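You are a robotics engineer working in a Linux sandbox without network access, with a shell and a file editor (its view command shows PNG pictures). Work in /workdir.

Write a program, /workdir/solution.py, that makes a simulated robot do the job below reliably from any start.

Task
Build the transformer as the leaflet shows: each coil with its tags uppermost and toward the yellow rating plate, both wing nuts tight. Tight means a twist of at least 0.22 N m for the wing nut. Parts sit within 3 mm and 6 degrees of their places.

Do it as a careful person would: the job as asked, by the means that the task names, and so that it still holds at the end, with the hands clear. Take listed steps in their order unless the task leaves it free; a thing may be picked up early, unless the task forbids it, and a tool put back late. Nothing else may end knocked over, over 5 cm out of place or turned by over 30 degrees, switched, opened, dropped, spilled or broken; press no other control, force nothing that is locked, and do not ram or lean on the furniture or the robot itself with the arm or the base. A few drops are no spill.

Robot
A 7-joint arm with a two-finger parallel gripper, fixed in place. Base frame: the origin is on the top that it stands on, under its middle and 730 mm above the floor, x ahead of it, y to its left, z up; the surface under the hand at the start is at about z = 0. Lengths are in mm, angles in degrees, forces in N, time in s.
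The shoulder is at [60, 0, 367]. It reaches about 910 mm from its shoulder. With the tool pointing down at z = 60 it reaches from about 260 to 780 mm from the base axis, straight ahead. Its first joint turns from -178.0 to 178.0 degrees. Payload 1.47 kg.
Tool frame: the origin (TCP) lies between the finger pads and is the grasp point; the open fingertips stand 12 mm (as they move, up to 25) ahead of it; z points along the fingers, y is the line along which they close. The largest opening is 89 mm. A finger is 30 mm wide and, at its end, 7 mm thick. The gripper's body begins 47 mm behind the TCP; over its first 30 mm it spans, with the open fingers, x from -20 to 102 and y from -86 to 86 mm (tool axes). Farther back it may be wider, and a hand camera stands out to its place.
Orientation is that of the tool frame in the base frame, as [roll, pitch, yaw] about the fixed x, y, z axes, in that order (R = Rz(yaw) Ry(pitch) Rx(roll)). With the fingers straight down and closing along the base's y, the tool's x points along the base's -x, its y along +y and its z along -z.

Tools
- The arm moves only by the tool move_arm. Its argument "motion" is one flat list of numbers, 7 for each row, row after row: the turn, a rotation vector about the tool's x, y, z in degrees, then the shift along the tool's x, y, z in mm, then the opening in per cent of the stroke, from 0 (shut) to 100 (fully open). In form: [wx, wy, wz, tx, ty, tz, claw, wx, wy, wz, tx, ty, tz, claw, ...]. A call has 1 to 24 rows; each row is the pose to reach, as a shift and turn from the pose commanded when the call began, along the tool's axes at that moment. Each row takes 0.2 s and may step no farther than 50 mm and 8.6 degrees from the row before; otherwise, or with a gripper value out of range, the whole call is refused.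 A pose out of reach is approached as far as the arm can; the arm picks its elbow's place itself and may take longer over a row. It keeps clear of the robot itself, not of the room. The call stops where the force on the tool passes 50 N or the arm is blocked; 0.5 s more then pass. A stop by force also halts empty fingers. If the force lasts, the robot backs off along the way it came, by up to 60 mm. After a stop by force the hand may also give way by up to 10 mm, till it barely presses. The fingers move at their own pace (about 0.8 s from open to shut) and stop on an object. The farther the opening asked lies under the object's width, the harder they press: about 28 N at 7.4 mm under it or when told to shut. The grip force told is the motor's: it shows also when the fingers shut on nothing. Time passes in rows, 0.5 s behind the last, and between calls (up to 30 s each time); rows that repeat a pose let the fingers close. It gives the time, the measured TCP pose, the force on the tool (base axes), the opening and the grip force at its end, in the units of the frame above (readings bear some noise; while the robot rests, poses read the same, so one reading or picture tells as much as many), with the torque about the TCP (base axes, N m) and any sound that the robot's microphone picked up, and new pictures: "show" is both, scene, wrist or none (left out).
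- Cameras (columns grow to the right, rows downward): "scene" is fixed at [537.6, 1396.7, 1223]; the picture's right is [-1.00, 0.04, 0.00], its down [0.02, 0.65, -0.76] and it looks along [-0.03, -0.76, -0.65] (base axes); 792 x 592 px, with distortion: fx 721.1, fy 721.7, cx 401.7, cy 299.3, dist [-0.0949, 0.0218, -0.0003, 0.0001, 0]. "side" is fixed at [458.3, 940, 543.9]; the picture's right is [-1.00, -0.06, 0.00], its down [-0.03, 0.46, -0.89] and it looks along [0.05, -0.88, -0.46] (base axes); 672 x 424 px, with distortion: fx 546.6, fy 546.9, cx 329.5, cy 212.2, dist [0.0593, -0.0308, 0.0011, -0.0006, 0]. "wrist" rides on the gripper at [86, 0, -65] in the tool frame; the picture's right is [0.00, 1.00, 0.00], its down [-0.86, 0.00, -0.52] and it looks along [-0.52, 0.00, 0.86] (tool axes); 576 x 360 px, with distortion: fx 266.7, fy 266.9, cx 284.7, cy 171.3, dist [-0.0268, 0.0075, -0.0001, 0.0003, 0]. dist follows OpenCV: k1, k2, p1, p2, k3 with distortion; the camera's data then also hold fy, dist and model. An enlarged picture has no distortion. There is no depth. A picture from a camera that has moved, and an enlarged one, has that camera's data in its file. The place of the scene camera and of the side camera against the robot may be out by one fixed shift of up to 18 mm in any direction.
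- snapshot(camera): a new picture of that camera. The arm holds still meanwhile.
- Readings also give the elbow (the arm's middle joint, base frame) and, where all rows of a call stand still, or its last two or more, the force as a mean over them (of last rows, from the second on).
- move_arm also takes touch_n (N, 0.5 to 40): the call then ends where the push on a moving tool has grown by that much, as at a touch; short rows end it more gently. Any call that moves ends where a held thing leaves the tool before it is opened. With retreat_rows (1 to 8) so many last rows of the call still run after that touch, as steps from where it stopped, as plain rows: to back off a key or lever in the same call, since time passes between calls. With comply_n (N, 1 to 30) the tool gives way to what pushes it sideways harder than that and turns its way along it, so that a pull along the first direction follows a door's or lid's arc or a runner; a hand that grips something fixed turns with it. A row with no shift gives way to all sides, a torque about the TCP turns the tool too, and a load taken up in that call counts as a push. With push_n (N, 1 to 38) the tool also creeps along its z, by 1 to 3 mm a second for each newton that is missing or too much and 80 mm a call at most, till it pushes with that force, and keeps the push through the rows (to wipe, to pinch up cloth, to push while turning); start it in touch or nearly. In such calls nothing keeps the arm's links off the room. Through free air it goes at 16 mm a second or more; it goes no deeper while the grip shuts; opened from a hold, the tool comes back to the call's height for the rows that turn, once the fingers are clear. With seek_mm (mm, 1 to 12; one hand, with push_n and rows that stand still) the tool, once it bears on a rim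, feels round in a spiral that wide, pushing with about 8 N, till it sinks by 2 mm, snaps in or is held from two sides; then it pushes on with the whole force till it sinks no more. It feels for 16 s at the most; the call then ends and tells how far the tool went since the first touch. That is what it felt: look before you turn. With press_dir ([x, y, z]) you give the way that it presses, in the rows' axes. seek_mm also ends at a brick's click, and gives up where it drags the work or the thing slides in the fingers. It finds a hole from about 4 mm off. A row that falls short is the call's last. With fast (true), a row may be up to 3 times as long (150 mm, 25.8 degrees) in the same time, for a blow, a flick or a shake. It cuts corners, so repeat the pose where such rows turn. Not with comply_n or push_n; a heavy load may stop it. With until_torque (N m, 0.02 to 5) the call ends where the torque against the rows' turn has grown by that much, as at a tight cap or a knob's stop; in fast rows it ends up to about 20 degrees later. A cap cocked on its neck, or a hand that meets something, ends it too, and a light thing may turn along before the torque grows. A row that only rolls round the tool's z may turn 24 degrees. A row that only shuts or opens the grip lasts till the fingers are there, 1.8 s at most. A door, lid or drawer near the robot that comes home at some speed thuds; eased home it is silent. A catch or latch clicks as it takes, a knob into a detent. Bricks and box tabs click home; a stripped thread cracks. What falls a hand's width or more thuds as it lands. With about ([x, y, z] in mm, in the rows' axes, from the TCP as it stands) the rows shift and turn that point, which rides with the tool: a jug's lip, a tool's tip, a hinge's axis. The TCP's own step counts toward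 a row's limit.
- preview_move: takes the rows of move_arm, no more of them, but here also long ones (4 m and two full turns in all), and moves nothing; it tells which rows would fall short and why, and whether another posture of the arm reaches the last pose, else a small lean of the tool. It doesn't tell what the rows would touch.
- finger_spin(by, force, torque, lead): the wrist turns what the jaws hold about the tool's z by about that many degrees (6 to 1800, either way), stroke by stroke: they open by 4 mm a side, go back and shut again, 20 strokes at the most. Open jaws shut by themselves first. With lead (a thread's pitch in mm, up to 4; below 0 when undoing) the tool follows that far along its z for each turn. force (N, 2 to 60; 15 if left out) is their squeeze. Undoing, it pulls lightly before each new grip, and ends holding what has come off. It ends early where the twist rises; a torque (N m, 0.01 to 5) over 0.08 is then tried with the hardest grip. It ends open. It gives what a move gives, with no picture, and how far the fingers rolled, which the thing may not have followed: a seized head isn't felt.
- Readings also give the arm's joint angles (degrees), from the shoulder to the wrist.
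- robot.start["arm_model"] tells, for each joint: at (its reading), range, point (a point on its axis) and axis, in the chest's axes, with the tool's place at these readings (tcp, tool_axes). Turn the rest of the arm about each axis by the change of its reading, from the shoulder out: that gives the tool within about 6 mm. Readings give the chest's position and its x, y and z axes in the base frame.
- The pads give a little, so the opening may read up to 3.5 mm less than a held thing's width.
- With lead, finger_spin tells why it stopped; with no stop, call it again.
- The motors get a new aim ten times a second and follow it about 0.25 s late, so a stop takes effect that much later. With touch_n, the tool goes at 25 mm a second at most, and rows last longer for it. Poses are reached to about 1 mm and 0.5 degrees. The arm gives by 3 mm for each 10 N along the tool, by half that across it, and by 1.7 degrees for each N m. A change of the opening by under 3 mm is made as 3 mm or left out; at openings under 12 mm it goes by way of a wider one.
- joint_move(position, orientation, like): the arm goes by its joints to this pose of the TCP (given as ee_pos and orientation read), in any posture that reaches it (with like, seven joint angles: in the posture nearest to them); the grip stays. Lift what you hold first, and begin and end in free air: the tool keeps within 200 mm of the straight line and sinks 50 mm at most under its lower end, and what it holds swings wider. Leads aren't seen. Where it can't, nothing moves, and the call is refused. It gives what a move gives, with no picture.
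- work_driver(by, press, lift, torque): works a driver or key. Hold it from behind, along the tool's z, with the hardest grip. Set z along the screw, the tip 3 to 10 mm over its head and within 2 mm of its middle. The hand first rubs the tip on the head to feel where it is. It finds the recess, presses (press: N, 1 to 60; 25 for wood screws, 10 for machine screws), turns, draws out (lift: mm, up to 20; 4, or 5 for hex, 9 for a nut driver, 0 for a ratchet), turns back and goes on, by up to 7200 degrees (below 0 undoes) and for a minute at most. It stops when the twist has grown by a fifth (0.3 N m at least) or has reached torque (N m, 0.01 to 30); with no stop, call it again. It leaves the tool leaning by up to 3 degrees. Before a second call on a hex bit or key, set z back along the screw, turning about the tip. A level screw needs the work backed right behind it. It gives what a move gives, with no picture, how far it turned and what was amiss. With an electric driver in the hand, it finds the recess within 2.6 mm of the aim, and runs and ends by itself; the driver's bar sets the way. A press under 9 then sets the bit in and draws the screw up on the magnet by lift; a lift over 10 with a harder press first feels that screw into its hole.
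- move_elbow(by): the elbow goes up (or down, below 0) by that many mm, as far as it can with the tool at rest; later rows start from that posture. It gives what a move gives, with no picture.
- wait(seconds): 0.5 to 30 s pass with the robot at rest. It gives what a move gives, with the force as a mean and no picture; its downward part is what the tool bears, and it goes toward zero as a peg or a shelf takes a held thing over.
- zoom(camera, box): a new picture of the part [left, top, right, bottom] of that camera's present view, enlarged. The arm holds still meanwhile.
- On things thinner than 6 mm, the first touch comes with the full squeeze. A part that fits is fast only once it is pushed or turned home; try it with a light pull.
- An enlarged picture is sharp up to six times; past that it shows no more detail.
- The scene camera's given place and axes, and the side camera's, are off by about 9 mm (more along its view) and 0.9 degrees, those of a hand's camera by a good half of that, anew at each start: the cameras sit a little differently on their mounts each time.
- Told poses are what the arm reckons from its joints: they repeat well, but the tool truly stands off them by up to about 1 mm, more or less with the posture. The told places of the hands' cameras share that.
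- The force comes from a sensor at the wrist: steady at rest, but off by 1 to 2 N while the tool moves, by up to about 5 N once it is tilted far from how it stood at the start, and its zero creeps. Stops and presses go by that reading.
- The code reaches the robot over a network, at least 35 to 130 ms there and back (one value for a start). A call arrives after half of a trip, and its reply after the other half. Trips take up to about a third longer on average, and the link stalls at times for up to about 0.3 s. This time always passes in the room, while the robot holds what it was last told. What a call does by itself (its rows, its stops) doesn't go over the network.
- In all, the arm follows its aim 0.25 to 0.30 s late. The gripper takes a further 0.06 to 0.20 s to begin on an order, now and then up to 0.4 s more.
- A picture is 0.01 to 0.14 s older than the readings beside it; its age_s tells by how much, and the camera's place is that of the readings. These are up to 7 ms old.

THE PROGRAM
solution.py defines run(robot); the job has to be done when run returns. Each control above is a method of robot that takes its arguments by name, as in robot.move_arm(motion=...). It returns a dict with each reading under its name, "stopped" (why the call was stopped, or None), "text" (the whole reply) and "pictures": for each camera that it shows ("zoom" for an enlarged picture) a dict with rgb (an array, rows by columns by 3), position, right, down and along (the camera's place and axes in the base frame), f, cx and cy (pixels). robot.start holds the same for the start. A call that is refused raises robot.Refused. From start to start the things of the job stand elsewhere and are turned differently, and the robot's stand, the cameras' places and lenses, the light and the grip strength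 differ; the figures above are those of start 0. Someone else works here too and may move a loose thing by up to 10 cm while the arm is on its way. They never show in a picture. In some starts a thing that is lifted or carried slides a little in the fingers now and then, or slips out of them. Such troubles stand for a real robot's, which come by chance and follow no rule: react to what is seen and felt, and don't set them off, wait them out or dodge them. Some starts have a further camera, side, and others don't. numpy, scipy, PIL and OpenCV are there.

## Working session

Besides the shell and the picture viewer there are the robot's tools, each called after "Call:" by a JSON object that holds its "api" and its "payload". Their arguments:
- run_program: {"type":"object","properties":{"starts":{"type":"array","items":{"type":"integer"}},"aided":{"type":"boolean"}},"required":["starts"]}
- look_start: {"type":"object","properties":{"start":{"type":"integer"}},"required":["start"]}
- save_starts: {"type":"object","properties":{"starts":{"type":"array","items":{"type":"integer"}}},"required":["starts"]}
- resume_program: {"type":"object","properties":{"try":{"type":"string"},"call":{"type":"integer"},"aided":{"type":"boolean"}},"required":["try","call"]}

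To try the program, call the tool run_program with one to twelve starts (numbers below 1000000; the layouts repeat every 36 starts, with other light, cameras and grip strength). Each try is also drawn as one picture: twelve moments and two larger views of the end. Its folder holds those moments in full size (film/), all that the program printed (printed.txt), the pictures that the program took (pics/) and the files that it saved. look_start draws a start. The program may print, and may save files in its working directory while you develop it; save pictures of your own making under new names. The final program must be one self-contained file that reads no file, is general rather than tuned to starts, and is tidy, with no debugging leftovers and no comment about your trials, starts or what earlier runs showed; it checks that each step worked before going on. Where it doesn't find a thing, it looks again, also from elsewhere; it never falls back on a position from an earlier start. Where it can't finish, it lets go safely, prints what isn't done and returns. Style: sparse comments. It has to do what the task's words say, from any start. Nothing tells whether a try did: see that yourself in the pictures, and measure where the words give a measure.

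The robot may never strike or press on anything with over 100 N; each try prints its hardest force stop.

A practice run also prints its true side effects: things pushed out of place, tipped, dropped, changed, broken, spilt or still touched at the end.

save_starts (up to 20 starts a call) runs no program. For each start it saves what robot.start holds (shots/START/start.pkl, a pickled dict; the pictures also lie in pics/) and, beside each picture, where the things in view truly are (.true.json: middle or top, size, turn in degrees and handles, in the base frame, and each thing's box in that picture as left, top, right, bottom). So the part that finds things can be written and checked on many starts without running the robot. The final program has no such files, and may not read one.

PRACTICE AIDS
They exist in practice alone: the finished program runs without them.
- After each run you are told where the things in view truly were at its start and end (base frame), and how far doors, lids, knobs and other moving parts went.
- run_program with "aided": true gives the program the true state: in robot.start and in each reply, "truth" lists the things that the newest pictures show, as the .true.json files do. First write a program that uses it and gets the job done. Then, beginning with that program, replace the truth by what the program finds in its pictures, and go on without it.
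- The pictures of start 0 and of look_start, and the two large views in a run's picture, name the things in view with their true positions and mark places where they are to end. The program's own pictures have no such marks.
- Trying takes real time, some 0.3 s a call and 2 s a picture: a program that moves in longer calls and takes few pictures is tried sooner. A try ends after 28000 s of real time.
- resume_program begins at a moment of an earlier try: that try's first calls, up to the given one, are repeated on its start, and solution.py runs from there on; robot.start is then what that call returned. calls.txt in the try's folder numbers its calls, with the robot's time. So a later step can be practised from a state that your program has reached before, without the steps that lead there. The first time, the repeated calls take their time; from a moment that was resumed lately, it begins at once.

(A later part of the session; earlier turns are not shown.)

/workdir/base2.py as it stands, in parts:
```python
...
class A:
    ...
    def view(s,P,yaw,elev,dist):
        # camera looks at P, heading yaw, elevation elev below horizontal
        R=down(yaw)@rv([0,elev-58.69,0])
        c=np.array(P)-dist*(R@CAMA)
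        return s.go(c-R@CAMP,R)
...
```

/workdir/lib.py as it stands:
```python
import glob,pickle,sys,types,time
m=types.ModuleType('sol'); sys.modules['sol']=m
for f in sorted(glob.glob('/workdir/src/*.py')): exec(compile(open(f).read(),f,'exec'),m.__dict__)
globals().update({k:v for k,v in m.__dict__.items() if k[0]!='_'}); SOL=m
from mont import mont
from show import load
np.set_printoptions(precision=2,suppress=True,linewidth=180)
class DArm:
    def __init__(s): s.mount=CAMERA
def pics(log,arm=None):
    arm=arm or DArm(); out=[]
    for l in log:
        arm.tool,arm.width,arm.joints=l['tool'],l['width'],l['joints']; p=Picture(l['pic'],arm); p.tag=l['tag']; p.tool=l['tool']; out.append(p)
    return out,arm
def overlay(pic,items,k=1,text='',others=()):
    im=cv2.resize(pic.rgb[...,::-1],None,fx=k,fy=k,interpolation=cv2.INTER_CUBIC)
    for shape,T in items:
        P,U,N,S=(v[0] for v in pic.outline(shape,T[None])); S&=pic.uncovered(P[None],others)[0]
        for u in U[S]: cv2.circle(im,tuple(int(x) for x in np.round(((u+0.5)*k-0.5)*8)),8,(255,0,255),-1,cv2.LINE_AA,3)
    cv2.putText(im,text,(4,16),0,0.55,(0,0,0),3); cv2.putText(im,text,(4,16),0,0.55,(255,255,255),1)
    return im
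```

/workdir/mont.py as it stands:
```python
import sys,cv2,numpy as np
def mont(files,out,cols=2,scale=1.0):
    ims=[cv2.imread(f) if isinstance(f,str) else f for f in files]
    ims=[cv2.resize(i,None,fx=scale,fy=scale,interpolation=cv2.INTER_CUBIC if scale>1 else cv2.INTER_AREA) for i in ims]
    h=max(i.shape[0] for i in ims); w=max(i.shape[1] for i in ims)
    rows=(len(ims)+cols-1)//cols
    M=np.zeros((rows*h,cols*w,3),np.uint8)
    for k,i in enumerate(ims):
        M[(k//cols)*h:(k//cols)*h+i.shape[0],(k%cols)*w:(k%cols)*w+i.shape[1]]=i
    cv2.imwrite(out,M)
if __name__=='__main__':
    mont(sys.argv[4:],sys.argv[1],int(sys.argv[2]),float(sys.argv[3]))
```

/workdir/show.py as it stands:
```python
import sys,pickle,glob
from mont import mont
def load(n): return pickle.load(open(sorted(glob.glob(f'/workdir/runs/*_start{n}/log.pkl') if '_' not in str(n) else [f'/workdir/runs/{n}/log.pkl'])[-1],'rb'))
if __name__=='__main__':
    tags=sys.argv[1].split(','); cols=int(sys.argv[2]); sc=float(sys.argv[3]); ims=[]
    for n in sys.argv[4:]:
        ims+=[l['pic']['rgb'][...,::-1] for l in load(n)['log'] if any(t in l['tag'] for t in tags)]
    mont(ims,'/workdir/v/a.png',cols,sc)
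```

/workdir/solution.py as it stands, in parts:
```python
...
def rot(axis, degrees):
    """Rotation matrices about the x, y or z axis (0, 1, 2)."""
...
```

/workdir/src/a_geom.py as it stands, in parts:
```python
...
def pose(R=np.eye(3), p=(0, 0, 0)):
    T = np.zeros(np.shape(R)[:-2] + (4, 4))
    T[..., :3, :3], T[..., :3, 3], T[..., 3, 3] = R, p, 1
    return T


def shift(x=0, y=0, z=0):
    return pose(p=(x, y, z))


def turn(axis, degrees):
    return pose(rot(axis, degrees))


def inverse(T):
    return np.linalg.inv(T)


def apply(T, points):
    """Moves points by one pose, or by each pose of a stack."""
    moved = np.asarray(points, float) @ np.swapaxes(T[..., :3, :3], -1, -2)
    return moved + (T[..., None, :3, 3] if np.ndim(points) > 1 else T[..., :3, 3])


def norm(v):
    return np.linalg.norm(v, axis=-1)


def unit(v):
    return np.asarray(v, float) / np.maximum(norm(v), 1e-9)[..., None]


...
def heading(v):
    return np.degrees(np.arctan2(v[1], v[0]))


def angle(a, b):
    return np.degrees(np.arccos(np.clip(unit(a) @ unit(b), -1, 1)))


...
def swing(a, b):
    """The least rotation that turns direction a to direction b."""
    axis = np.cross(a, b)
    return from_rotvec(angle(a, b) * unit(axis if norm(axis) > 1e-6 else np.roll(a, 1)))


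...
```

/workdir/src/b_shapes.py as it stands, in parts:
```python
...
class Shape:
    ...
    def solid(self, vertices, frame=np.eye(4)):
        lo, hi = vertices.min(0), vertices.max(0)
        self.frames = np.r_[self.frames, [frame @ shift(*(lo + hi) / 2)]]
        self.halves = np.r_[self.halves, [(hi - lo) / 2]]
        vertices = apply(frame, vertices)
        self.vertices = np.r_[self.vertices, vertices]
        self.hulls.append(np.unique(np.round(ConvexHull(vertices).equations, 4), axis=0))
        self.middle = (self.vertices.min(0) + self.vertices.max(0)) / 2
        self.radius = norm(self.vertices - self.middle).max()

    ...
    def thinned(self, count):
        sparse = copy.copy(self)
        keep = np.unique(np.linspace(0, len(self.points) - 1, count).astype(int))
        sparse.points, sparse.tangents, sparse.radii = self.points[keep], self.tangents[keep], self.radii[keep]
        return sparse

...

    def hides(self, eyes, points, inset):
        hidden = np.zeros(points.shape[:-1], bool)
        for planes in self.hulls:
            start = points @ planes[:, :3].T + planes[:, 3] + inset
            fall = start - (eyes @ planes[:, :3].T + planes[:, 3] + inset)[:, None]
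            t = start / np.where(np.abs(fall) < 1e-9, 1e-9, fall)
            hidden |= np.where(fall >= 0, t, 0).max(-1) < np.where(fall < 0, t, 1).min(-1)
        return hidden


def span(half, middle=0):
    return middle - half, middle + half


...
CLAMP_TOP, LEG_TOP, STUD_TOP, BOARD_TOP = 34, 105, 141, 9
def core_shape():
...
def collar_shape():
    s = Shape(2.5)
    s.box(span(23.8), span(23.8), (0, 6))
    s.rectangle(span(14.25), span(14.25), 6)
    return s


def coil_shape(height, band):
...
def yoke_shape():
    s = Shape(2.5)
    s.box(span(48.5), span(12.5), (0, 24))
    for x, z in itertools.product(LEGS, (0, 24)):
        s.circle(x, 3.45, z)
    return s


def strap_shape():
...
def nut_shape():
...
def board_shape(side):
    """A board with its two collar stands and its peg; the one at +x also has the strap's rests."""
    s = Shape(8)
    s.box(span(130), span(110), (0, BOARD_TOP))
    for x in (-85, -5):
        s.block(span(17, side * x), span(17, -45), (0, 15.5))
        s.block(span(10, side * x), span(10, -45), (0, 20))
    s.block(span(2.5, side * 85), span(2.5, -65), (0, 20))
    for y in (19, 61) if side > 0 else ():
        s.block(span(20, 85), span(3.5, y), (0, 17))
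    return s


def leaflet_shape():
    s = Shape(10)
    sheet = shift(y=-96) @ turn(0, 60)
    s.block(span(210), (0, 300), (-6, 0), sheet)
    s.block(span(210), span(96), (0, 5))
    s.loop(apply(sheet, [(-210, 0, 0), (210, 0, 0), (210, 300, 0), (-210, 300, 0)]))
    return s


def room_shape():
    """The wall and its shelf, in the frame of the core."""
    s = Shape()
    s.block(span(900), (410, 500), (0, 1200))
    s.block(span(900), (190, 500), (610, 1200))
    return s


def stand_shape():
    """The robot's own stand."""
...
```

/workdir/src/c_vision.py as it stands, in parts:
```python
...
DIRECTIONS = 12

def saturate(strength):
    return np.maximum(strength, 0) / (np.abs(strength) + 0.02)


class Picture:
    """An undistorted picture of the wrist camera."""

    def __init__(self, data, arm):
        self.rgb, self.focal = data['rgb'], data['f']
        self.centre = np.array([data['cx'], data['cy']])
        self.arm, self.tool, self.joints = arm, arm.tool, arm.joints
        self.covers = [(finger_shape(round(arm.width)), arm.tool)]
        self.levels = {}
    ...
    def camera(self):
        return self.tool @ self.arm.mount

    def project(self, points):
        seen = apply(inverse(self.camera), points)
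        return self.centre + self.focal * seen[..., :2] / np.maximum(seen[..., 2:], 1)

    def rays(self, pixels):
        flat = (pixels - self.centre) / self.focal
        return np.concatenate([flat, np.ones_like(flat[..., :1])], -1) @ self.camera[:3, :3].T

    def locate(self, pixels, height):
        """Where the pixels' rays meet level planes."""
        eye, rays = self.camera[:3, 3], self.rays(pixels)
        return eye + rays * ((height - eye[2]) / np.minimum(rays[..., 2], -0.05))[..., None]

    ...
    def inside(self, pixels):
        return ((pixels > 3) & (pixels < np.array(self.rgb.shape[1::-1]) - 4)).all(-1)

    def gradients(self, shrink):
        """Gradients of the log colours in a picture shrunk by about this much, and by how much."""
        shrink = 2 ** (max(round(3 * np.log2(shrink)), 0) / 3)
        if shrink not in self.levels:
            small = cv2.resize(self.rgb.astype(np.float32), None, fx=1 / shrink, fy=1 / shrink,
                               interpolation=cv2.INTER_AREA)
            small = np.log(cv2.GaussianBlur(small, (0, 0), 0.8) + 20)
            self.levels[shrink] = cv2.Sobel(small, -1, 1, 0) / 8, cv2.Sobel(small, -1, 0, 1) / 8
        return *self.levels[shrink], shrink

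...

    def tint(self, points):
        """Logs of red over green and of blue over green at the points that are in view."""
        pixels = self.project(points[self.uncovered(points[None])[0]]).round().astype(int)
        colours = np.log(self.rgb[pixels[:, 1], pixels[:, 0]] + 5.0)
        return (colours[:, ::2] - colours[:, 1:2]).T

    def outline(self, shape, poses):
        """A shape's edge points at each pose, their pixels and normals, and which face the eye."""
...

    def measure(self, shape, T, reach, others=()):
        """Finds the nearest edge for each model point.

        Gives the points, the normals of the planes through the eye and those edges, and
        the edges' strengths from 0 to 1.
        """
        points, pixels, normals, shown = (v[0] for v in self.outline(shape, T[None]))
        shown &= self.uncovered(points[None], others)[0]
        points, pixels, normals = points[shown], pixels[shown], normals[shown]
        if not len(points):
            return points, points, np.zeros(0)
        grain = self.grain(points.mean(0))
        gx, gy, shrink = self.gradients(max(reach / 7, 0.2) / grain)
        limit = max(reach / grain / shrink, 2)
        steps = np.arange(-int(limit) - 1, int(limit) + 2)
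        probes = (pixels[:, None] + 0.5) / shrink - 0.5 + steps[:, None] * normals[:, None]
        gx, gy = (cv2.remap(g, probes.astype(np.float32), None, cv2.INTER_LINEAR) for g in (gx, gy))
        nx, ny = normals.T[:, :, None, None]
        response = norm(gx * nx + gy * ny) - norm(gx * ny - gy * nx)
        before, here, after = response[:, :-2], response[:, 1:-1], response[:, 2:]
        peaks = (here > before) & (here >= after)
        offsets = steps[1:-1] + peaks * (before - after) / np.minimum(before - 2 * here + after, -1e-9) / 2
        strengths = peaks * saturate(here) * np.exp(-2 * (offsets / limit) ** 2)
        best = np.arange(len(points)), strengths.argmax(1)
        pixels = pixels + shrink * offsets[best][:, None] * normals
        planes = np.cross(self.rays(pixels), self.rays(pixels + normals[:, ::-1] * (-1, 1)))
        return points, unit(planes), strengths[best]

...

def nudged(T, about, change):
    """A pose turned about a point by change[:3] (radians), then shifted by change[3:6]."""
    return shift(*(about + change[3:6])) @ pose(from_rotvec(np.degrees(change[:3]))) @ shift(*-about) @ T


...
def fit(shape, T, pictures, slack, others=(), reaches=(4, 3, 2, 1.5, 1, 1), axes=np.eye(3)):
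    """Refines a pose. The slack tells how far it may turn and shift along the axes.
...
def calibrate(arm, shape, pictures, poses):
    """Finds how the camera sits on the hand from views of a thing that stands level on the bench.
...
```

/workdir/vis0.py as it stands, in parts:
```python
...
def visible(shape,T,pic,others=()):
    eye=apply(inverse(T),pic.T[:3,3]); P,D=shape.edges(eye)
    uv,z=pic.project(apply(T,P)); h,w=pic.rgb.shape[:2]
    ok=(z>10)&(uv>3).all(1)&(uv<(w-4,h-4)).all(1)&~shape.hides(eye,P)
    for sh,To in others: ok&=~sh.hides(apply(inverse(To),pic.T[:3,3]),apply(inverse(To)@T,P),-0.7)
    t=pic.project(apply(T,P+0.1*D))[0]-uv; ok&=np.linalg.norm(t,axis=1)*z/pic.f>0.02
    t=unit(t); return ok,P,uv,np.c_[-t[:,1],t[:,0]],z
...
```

View /workdir/v/a.png

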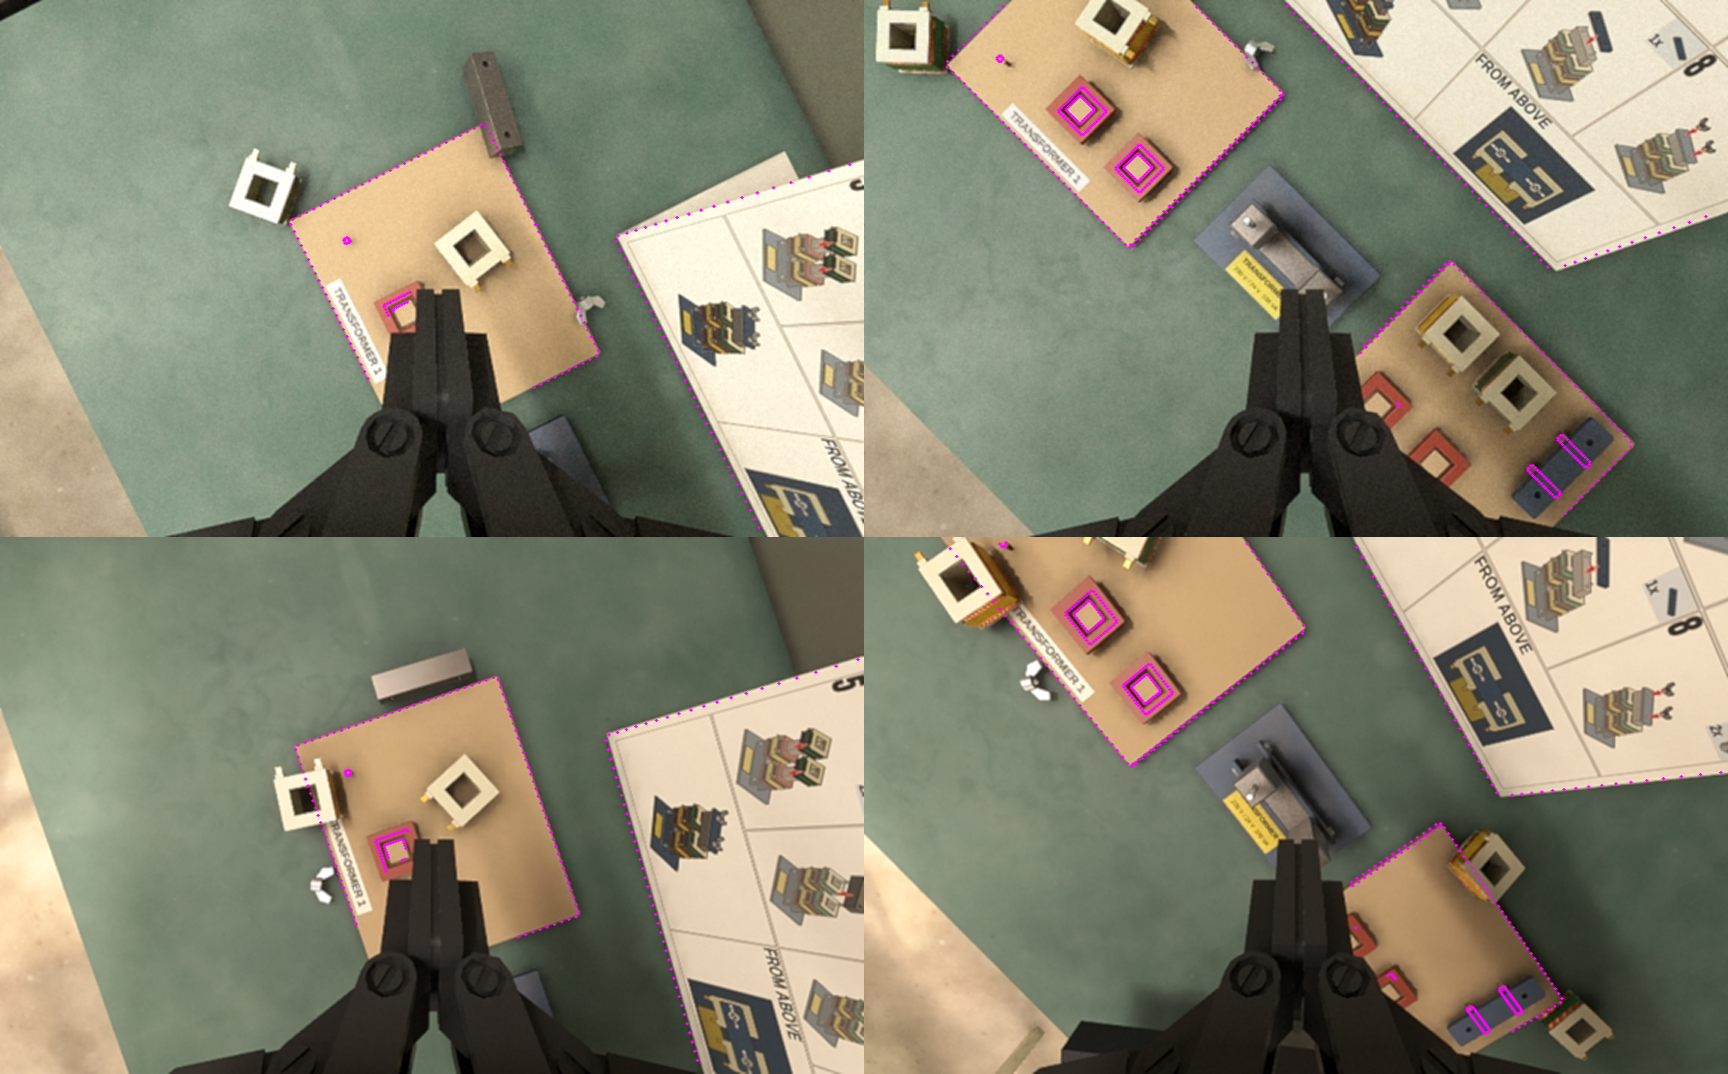

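```bash
cd /workdir && python3 - <<'E'
p='/workdir/src/b_shapes.py'; s=open(p).read()
a=s.index("    def hides("); b=s.index("def span(")
s=s[:a]+'''    def hides(self, eyes, points, inset):
        """Whether a solid, shrunk by the inset, stands between each eye and its points."""
        hidden = np.zeros(points.shape[:-1], bool)
        eyes, points = eyes[:, None].astype(np.float32), points.astype(np.float32)
        for planes in self.hulls:
            start, end = (np.tensordot(planes[:, :3], v, (1, 2)) for v in (points, eyes))
            fall = start - end
            t = (start + planes[:, 3, None, None] + inset) / np.where(fall, fall, 1e-9)
            hidden |= np.where(fall >= 0, t, 0).max(0) < np.where(fall < 0, t, 1).min(0)
        return hidden


'''+s[b:]
s=s.replace("np.unique(np.round(ConvexHull(vertices).equations, 4), axis=0))","np.unique(ConvexHull(vertices).equations.round(4), axis=0).astype(np.float32))")
s=s.replace("turn(0, 60)","turn(0, 61.5)").replace("span(2.5, -65), (0, 20))","span(2.5, -65), (0, 19))")
open(p,'w').write(s)

p='/workdir/src/c_vision.py'; s=open(p).read()
a=s.index("def saturate("); b=s.index("class Picture")
s=s[:a]+'''class Edges:
    """Gradients of a picture's log colours, at a coarser scale."""

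    def __init__(self, rgb, shrink):
        small = cv2.resize(rgb.astype(np.float32), None, fx=1 / shrink, fy=1 / shrink,
                           interpolation=cv2.INTER_AREA)
        small = np.log(cv2.GaussianBlur(small, (0, 0), 0.8) + 20)
        self.x, self.y = cv2.Sobel(small, -1, 1, 0) / 8, cv2.Sobel(small, -1, 0, 1) / 8
        self.size = np.hypot(norm(self.x), norm(self.y))
        self.shrink, self.faint = shrink, max(0.018, 2.5 * float(np.quantile(self.size, 0.4)))

    def cells(self, pixels):
        return (pixels + 0.5) / self.shrink - 0.5

    def strength(self, response):
        """From 0 for none to 1 for a clear edge."""
        square = np.maximum(response, 0) ** 2
        return square / (square + self.faint ** 2)

    def profiles(self, pixels, normals, steps):
        """The response to edges along a line across each pixel."""
        probes = (self.cells(pixels)[:, None] + steps[:, None] * normals[:, None]).astype(np.float32)
        x, y = (cv2.remap(g, probes, None, cv2.INTER_LINEAR) for g in (self.x, self.y))
        nx, ny = normals.T[:, :, None, None]
        return norm(x * nx + y * ny) - norm(x * ny - y * nx)

    @functools.cached_property
    def maps(self):
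        """For each direction, how near each cell is to such an edge, from 0 to 100."""
        maps = []
        for a in np.arange(DIRECTIONS) * np.pi / DIRECTIONS:
            c, s = np.float32(np.cos(a)), np.float32(np.sin(a))
            found = self.strength(norm(self.x * c + self.y * s) - 1.5 * norm(self.x * s - self.y * c))
            maps.append(65 * cv2.GaussianBlur(cv2.dilate(found, None), (0, 0), 0.8) + 35 * found)
        return np.array(maps).astype(np.uint8)


'''+s[b:]
a=s.index("    def gradients("); b=s.index("    def tint(")
s=s[:a]+'''    def edges(self, grain, point):
        """The edges at a scale whose cells are about this large at a point."""
        level = max(round(3 * np.log2(grain / self.grain(point))), 0)
        if level not in self.levels:
            self.levels[level] = Edges(self.rgb, 2 ** (level / 3))
        return self.levels[level]

    def uncovered(self, points, others=(), margin=1):
        shown = self.inside(self.project(points))
        for shape, T in (*self.covers, *others):
            back = inverse(T)
            eye = apply(back, self.camera[None, :3, 3])
            shown &= ~shape.hides(eye, apply(back, points.reshape(1, -1, 3)), -margin).reshape(shown.shape)
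        return shown

'''+s[b:]
s=s.replace("points[self.uncovered(points[None])[0]]","points[self.uncovered(points)]")
a=s.index("    def measure("); b=s.index("def nudged(")
s=s[:a]+'''    def visible(self, shape, T, others):
        points, pixels, normals, shown = (v[0] for v in self.outline(shape, T[None]))
        shown &= self.uncovered(points, others)
        return points[shown], pixels[shown], normals[shown]

    def measure(self, shape, T, reach, others=()):
        """Finds the nearest edge for each model point.

        Gives the points, the normals of the planes through the eye and those edges, and
        the edges' strengths.
        """
        points, pixels, normals = self.visible(shape, T, others)
        if not len(points):
            return points, points, np.zeros(0)
        edges = self.edges(max(reach / 7, 0.2), points.mean(0))
        limit = max(reach / self.grain(points.mean(0)) / edges.shrink, 2)
        steps = np.arange(-int(limit) - 1, int(limit) + 2)
        response = edges.profiles(pixels, normals, steps)
        before, here, after = response[:, :-2], response[:, 1:-1], response[:, 2:]
        peaks = (here > before) & (here >= after)
        offsets = steps[1:-1] + peaks * (before - after) / np.minimum(before - 2 * here + after, -1e-9) / 2
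        strengths = peaks * edges.strength(here) * np.exp(-2 * (offsets / limit) ** 2)
        best = np.arange(len(points)), strengths.argmax(1)
        pixels = pixels + edges.shrink * offsets[best][:, None] * normals
        planes = np.cross(self.rays(pixels), self.rays(pixels + normals[:, ::-1] * (-1, 1)))
        return points, unit(planes), strengths[best]

    def evidence(self, shape, T, others=()):
        """The length of a pose's edges that the picture bears out, and their length in view."""
        points, pixels, normals = self.visible(shape, T, others)
        if not len(points):
            return np.zeros(2)
        grain, edges = self.grain(points.mean(0)), self.edges(0.3, points.mean(0))
        response = edges.profiles(pixels, normals, np.arange(-6, 7))
        here = response[:, 5:8].max(1)
        found = edges.strength(here) * np.clip(here / np.maximum(response[:, 3:10].max(1), 1e-6), 0, 1) ** 2
        apart = pixels[:, None] - pixels
        across = np.abs((apart * normals).sum(-1)) / edges.shrink
        twins = np.maximum(1 - norm(apart) * grain / shape.step, 0) * (across < 2) * (normals @ normals.T) ** 4
        lengths = shape.step / twins.sum(1)
        return np.array([found @ lengths, lengths.sum()])

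    def sweep(self, shape, poses, reach, grain, others=()):
        """Slides the outline of each pose over the picture; gives the best places and scores."""
        middles = apply(poses, shape.middle)
        edges = self.edges(grain, middles.mean(0))
        m = int(reach / self.grain(middles.mean(0)) / edges.shrink) + 1
        maps = np.pad(edges.maps, ((0, 0), (m, m + 1), (m, m + 1)))
        windows = sliding_window_view(maps, (2 * m + 1, 2 * m + 1), axis=(1, 2))
        points, pixels, normals, shown = self.outline(shape.thinned(260), poses)
        shown &= self.uncovered(points, others)
        bins = np.round(heading(np.moveaxis(normals, -1, 0)) * DIRECTIONS / 180).astype(int) % DIRECTIONS
        cells = edges.cells(pixels).round().astype(int)
        scores, slides = np.zeros(len(poses)), np.zeros((len(poses), 2))
        for i, use in enumerate(shown):
            sums = windows[bins[i, use], cells[i, use, 1], cells[i, use, 0]].sum(0, np.uint16)
            scores[i] = sums.max() / 100 / (use.sum() + 15)
            slides[i] = np.unravel_index(sums.argmax(), sums.shape)[::-1]
        moved = poses.copy()
        pixels = self.project(middles) + (slides - m) * edges.shrink
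        moved[:, :3, 3] += self.locate(pixels, middles[:, 2]) - middles
        return moved, scores

    def peaks(self, values, apart, count):
        """The pixels where a map of the picture is highest, best first."""
        rows, columns = np.nonzero((values == cv2.dilate(values, np.ones((apart, apart)))) & (values > 0))
        return np.c_[columns, rows][np.argsort(-values[rows, columns])[:count]].astype(float)

    def yellow_spots(self):
        red, green, blue = np.log(cv2.GaussianBlur(self.rgb.astype(np.float32), (0, 0), 3) + 15).transpose(2, 0, 1)
        return self.locate(self.peaks(green - blue - 1.5 * np.abs(red - green) - 0.1, 25, 8), 8)

    def busy_spots(self, known):
        """Places where edges run in several directions, and no known thing hides the bench."""
        height, width = self.rgb.shape[:2]
        grid = np.stack(np.meshgrid(np.arange(1.5, width, 4), np.arange(1.5, height, 4)), -1)
        free = self.uncovered(self.locate(grid, BOARD_TOP + 6), known, 4).astype(np.float32)
        free = cv2.resize(cv2.erode(free, None), None, fx=4, fy=4)[:height, :width]
        edges = self.edges(0.01, self.locate(self.centre, 0))
        weight = free * edges.strength(edges.size / 1.5) / (edges.size + 1e-6) ** 2
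        xx, xy, yy = (cv2.GaussianBlur((a * b).sum(-1) * weight, (0, 0), 6)
                      for a, b in itertools.combinations_with_replacement((edges.x, edges.y), 2))
        lesser = (xx + yy - np.hypot(xx - yy, 2 * xy)) / 2
        return self.locate(self.peaks(lesser - 0.025, 21, 40), BOARD_TOP + 6)


'''+s[b:]
open(p,'w').write(s)
E
cat > src/f_kinds.py <<'E'
# ---------------------------------------------------------------- the things

def ring(half, z):
    return np.array([(x, y, z) for x in (-half, 0, half) for y in (-half, 0, half) if x or y], float)


def leaning(tilt, bearings, up=Z):
    """Rests that lean off the one with this side up, as (side up, turn after which it repeats)."""
    return [(swing(Z, up) @ rot(2, bearing) @ rot(1, tilt) @ Z, 360) for bearing in bearings]


@dataclass(eq=False)
class Kind:
    name: str
    shape: Shape
    count: int
    rests: list
    paint: np.ndarray
    painted: object

    def poses(self, place):
        """The ways in which it may lie at a place: for each rest, its turns."""
        step = min(260 / self.shape.radius, 12)
        for up, period in self.rests:
            R = swing(up, Z)
            T = pose(R, -R @ self.shape.middle)
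            T[2, 3] -= apply(T, self.shape.vertices)[:, 2].min()
            yaws = np.linspace(0, period, int(period / step) + 1, endpoint=False)
            yield shift(*place) @ turn(2, yaws) @ T


def coil_kind(name, height, band, painted):
    rests = [(up, 360) for up in (Z, -Z, X, -X, -Y)] + leaning(13, range(0, 360, 45))
    paint = np.r_[ring(24.3, height / 2 - 2.5), ring(24.3, height / 2 + 2.5)]
    return Kind(name, coil_shape(height, band), 2, rests, paint, painted)


COLLAR = Kind('collar', collar_shape(), 4, [(Z, 90), *leaning(13, (0, 45))],
              np.r_[ring(17, 6), ring(21, 6)], lambda red, blue: red + blue / 2 > 0.22)
YELLOW = coil_kind('yellow coil', 30, 6.5, lambda red, blue: (red > -0.05) & (blue < -0.55))
GREEN = coil_kind('green coil', 24, 5.4, lambda red, blue: red < -0.08)
STRAP = Kind('strap', strap_shape(), 1, [(Z, 180), *leaning(7, [0]), *leaning(18, [90])],
             ring(9, 4.5) * (3, 1, 1), lambda red, blue: blue - red > -0.08)
YOKE = Kind('yoke', yoke_shape(), 1,
            [(Z, 180), (Y, 180), (X, 180), *leaning(11, [0]), *leaning(18, [90]),
             *leaning(11, [0], Y), *leaning(18, [90], Y)],
            np.concatenate([ring(12.5, z) * (2.5, 1, 1) for z in (0, 12, 24)]),
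            lambda red, blue: (red > -0.06) & (red < 0.25) & (blue - red < 0))
NUT = Kind('wing nut', nut_shape(), 2,
           [(Z, 180), (-Z, 180), (Y, 360), *leaning(22, range(0, 360, 45), Y), *leaning(22, (0, 90))],
           np.array([(x, y, z) for x, z in ((-14, 14), (14, 14), (-11, 10), (11, 10)) for y in (-1.7, 1.7)]),
           lambda red, blue: (red < 0.4) & (blue > -0.7))
KINDS = (COLLAR, YELLOW, GREEN, STRAP, YOKE, NUT)
CORE, LEAFLET, ROOM, STAND = core_shape(), leaflet_shape(), room_shape(), stand_shape()
BOARDS = {side: board_shape(side) for side in (-1, 1)}


@dataclass(eq=False)
class Thing:
    kind: Kind
    pose: np.ndarray
    pictures: list = ()
    merit: float = 0
    share: float = 0

    @property
    def middle(self):
        return apply(self.pose, self.kind.shape.middle)

    @property
    def body(self):
        return self.kind.shape, self.pose


def judge(shape, T, pictures, others=()):
    """A pose's merit (edges borne out against edges missed), and the share that is borne out."""
    found, length = sum(picture.evidence(shape, T, others) for picture in pictures)
    return (found - 0.4 * length) / len(pictures), found / (length + 20)


def painted_share(kind, T, pictures):
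    votes = []
    for picture in pictures:
        facing = ~kind.shape.hides(apply(inverse(T), picture.camera[None, :3, 3]), kind.paint[None], 0.5)[0]
        votes.append(kind.painted(*picture.tint(apply(T, kind.paint[facing]))))
    votes = np.concatenate(votes)
    return (votes.sum() + 0.5) / (len(votes) + 1)


def assess(kind, T, pictures, others, slack=(12, 12, 12, 10, 10, 6)):
    T = fit(kind.shape, T, pictures, slack, others)
    merit, share = judge(kind.shape, T, pictures, others)
    return Thing(kind, T, pictures, merit * min(0.3 + painted_share(kind, T, pictures), 1), share)


def identify(kinds, place, reach, pictures, others, guesses=()):
    """The thing about a place that explains the pictures best; the last one is searched."""
    found = [assess(thing.kind, thing.pose, pictures, others) for thing in guesses]
    for kind in kinds:
        rests = list(kind.poses(place))
        grain = 0.7 if kind is NUT else 1.2
        poses, scores = pictures[-1].sweep(kind.shape, np.concatenate(rests), reach, grain, others)
        groups = np.split(np.arange(len(poses)), np.cumsum([len(rest) for rest in rests])[:-1])
        bests = sorted((group[scores[group].argmax()] for group in groups), key=lambda i: -scores[i])
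        found += [assess(kind, poses[i], pictures, others) for i in bests[:5]
                  if scores[i] > max(0.45, scores.max() - 0.12)]
    return max(found, key=lambda thing: thing.merit, default=None)


E
cat > /tmp/t6.py <<'E'
import sys; sys.path.insert(0,'/workdir')
from lib import *
ims=[]
def calib(D):
    P,arm=pics(D['log']); co=[t for t in D['truth'] if 'core' in t['name']][0]; C=shift(*co['centre'][:2])@turn(2,co['yaw'])
    S=[p for p in P if p.tag[:4] in ('spin','core')]; Fs=[]
    for p in S:
        T,s=p.sweep(CORE,np.concatenate([shift(z=z)@C@turn(2,np.arange(-3,4,3.)) for z in (-9,-3,3,9)]),20,1.0)
        Fs.append(fit(CORE,T[s.argmax()],[p],(1,1,5,10,10,6),reaches=(4,3,3,2,1.5,1,1)))
    C=calibrate(arm,CORE,S,Fs); print('core',[np.array(judge(CORE,C,[p])) for p in S])
    return P,arm,C
if __name__=='__main__':
  for n in sys.argv[1:]:
    D=load(n); P,arm,C=calib(D)
    for p in P:
        ks=[k for k in KINDS if k.name in p.tag]
        if not ks: continue
        k=ks[0]; mid=p.locate(np.array([288,179.]),15.); t=min([t for t in D['truth'] if t['name']==p.tag],key=lambda t:norm(np.array(t['centre'])-mid)); c=np.array(t['centre'])
        if not p.uncovered(c[None],margin=8)[0]: continue
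        out=[]; t0=time.time(); info=[]
        for kk in KINDS:
            th=identify([kk],(c[0]+5,c[1]-7,5),30,[p],())
            out.append(f'{"*" if kk is k else " "}{th.merit:4.0f}/{th.share:.2f}' if th else '    -     ')
            if kk is k and th: info=[th.middle-c,round(angle(th.pose[:3,2],Z)),t['tilt'],round(painted_share(k,th.pose,[p]),2)]
        print(n,f'{k.name[:6]:6}',*out,*info,round(time.time()-t0,1))
E
python3 /tmp/t6.py 30 31 12
```

```text
core [array([245.16,   0.78]), array([564.87,   0.74]), array([485.22,   0.77]), array([600.26,   0.75]), array([497.77,   0.77])]
30 yellow    11/0.48 * 266/0.79   110/0.73     9/0.41     -         14/0.43 [-0.2   0.13  0.47] 1 0 0.83 2.2
30 green     11/0.48    83/0.83 * 240/0.89     -         34/0.55    -8/0.30 [ 0.75  0.28 -0.07] 2 0 0.64 2.1
30 yoke      -9/0.29    -5/0.37    -8/0.35    43/0.66 * 245/0.94     5/0.38 [-0.    0.93 -1.74] 6 6 0.7 2.4
30 yellow     9/0.46 * 292/0.78    73/0.68     -        -18/0.24     7/0.41 [ 0.63  1.95 -1.82] 2 0 0.86 2.2
30 green     13/0.50    93/0.85 * 263/0.88     2/0.38     3/0.40    11/0.42 [-0.25 -0.38  0.9 ] 1 0 0.75 2.4
30 strap     -1/0.37     5/0.41    -5/0.34 * 163/0.90   125/0.69    10/0.41 [ 0.    0.61 -1.54] 8 0 0.94 2.1
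30 wing n     -        -30/0.26   -33/0.24     -          -      *  78/0.75 [-1.62  2.27 -4.07] 1 0 0.9 1.7
core [array([640.87,   0.8 ]), array([667.44,   0.77]), array([504.22,   0.78]), array([650.83,   0.8 ]), array([597.09,   0.79])]
31 yellow    14/0.51 * 234/0.86    86/0.81     4/0.41    29/0.53     6/0.39 [-6.9   0.59  0.77] 179 0 0.93 2.2
31 green      6/0.44   172/0.93 * 172/0.93    -3/0.33    33/0.55    -8/0.30 [1.16 0.16 0.64] 1 0 0.5 2.0
31 yoke       4/0.41    -5/0.36   -10/0.34    42/0.66 * 201/0.88    10/0.41 [ 0.87  0.68 -0.82] 89 90 0.97 2.2
31 wing n   -14/0.27   -33/0.25   -40/0.21    10/0.50    64/0.61 *  76/0.73 [-0.24 -0.89 -2.26] 86 90 0.9 2.4
31 collar * 200/0.89    18/0.45    29/0.49     -          1/0.38     2/0.36 [-0.06 -1.    0.86] 1 0 0.97 2.3
31 yellow     3/0.40 * 299/0.81    76/0.73   -10/0.28    -1/0.36    14/0.48 [ 0.34 -0.43 -0.75] 14 16 0.95 2.3
31 green     19/0.55   101/0.86 * 240/0.85    -5/0.35    -8/0.32     7/0.39 [-1.05 -0.59 -0.86] 6 0 0.79 2.1
31 strap     -8/0.29     5/0.41    21/0.51 * 166/0.92    78/0.59    12/0.42 [-0.26 -0.61 -1.65] 1 0 0.94 1.8
core [array([637.06,   0.75]), array([518.3 ,   0.72]), array([408.66,   0.74]), array([461.58,   0.71]), array([527.5 ,   0.78])]
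12 green     20/0.54   117/0.78 * 311/0.86    -5/0.35     4/0.39    16/0.45 [-1.23  0.35 -0.39] 0 0 0.93 2.5
12 yoke     -11/0.27   -23/0.27     1/0.39     9/0.44 * 216/0.87    -5/0.31 [ 0.68 -0.74 -2.29] 19 18 0.9 2.4
12 wing n     -          -          -         -4/0.35   -12/0.32 *  75/0.73 [ 0.48 -0.07  1.02] 91 91 0.9 1.9
12 collar * 196/0.88    33/0.48    41/0.56     -         24/0.47     5/0.38 [-1.01  0.96  0.54] 0 0 0.97 2.4
12 yellow    13/0.49 * 257/0.73    84/0.75     7/0.46    22/0.47    -7/0.30 [ 5.27 -3.49 -0.79] 0 0 0.95 2.2
12 green      8/0.45    77/0.75 * 226/0.85     8/0.47    22/0.48     4/0.38 [ 0.15  1.66 -0.87] 3 0 0.64 2.3
12 strap    -18/0.19   -15/0.28    -9/0.34 * 159/0.91    90/0.65     2/0.36 [-0.41  0.73 -0.35] 4 0 0.94 2.2
12 wing n   -18/0.23   -39/0.19   -99/0.24   -19/0.31   -16/0.10 *  74/0.71 [-1.68  1.47 -2.06] 91 90 0.9 2.0
```

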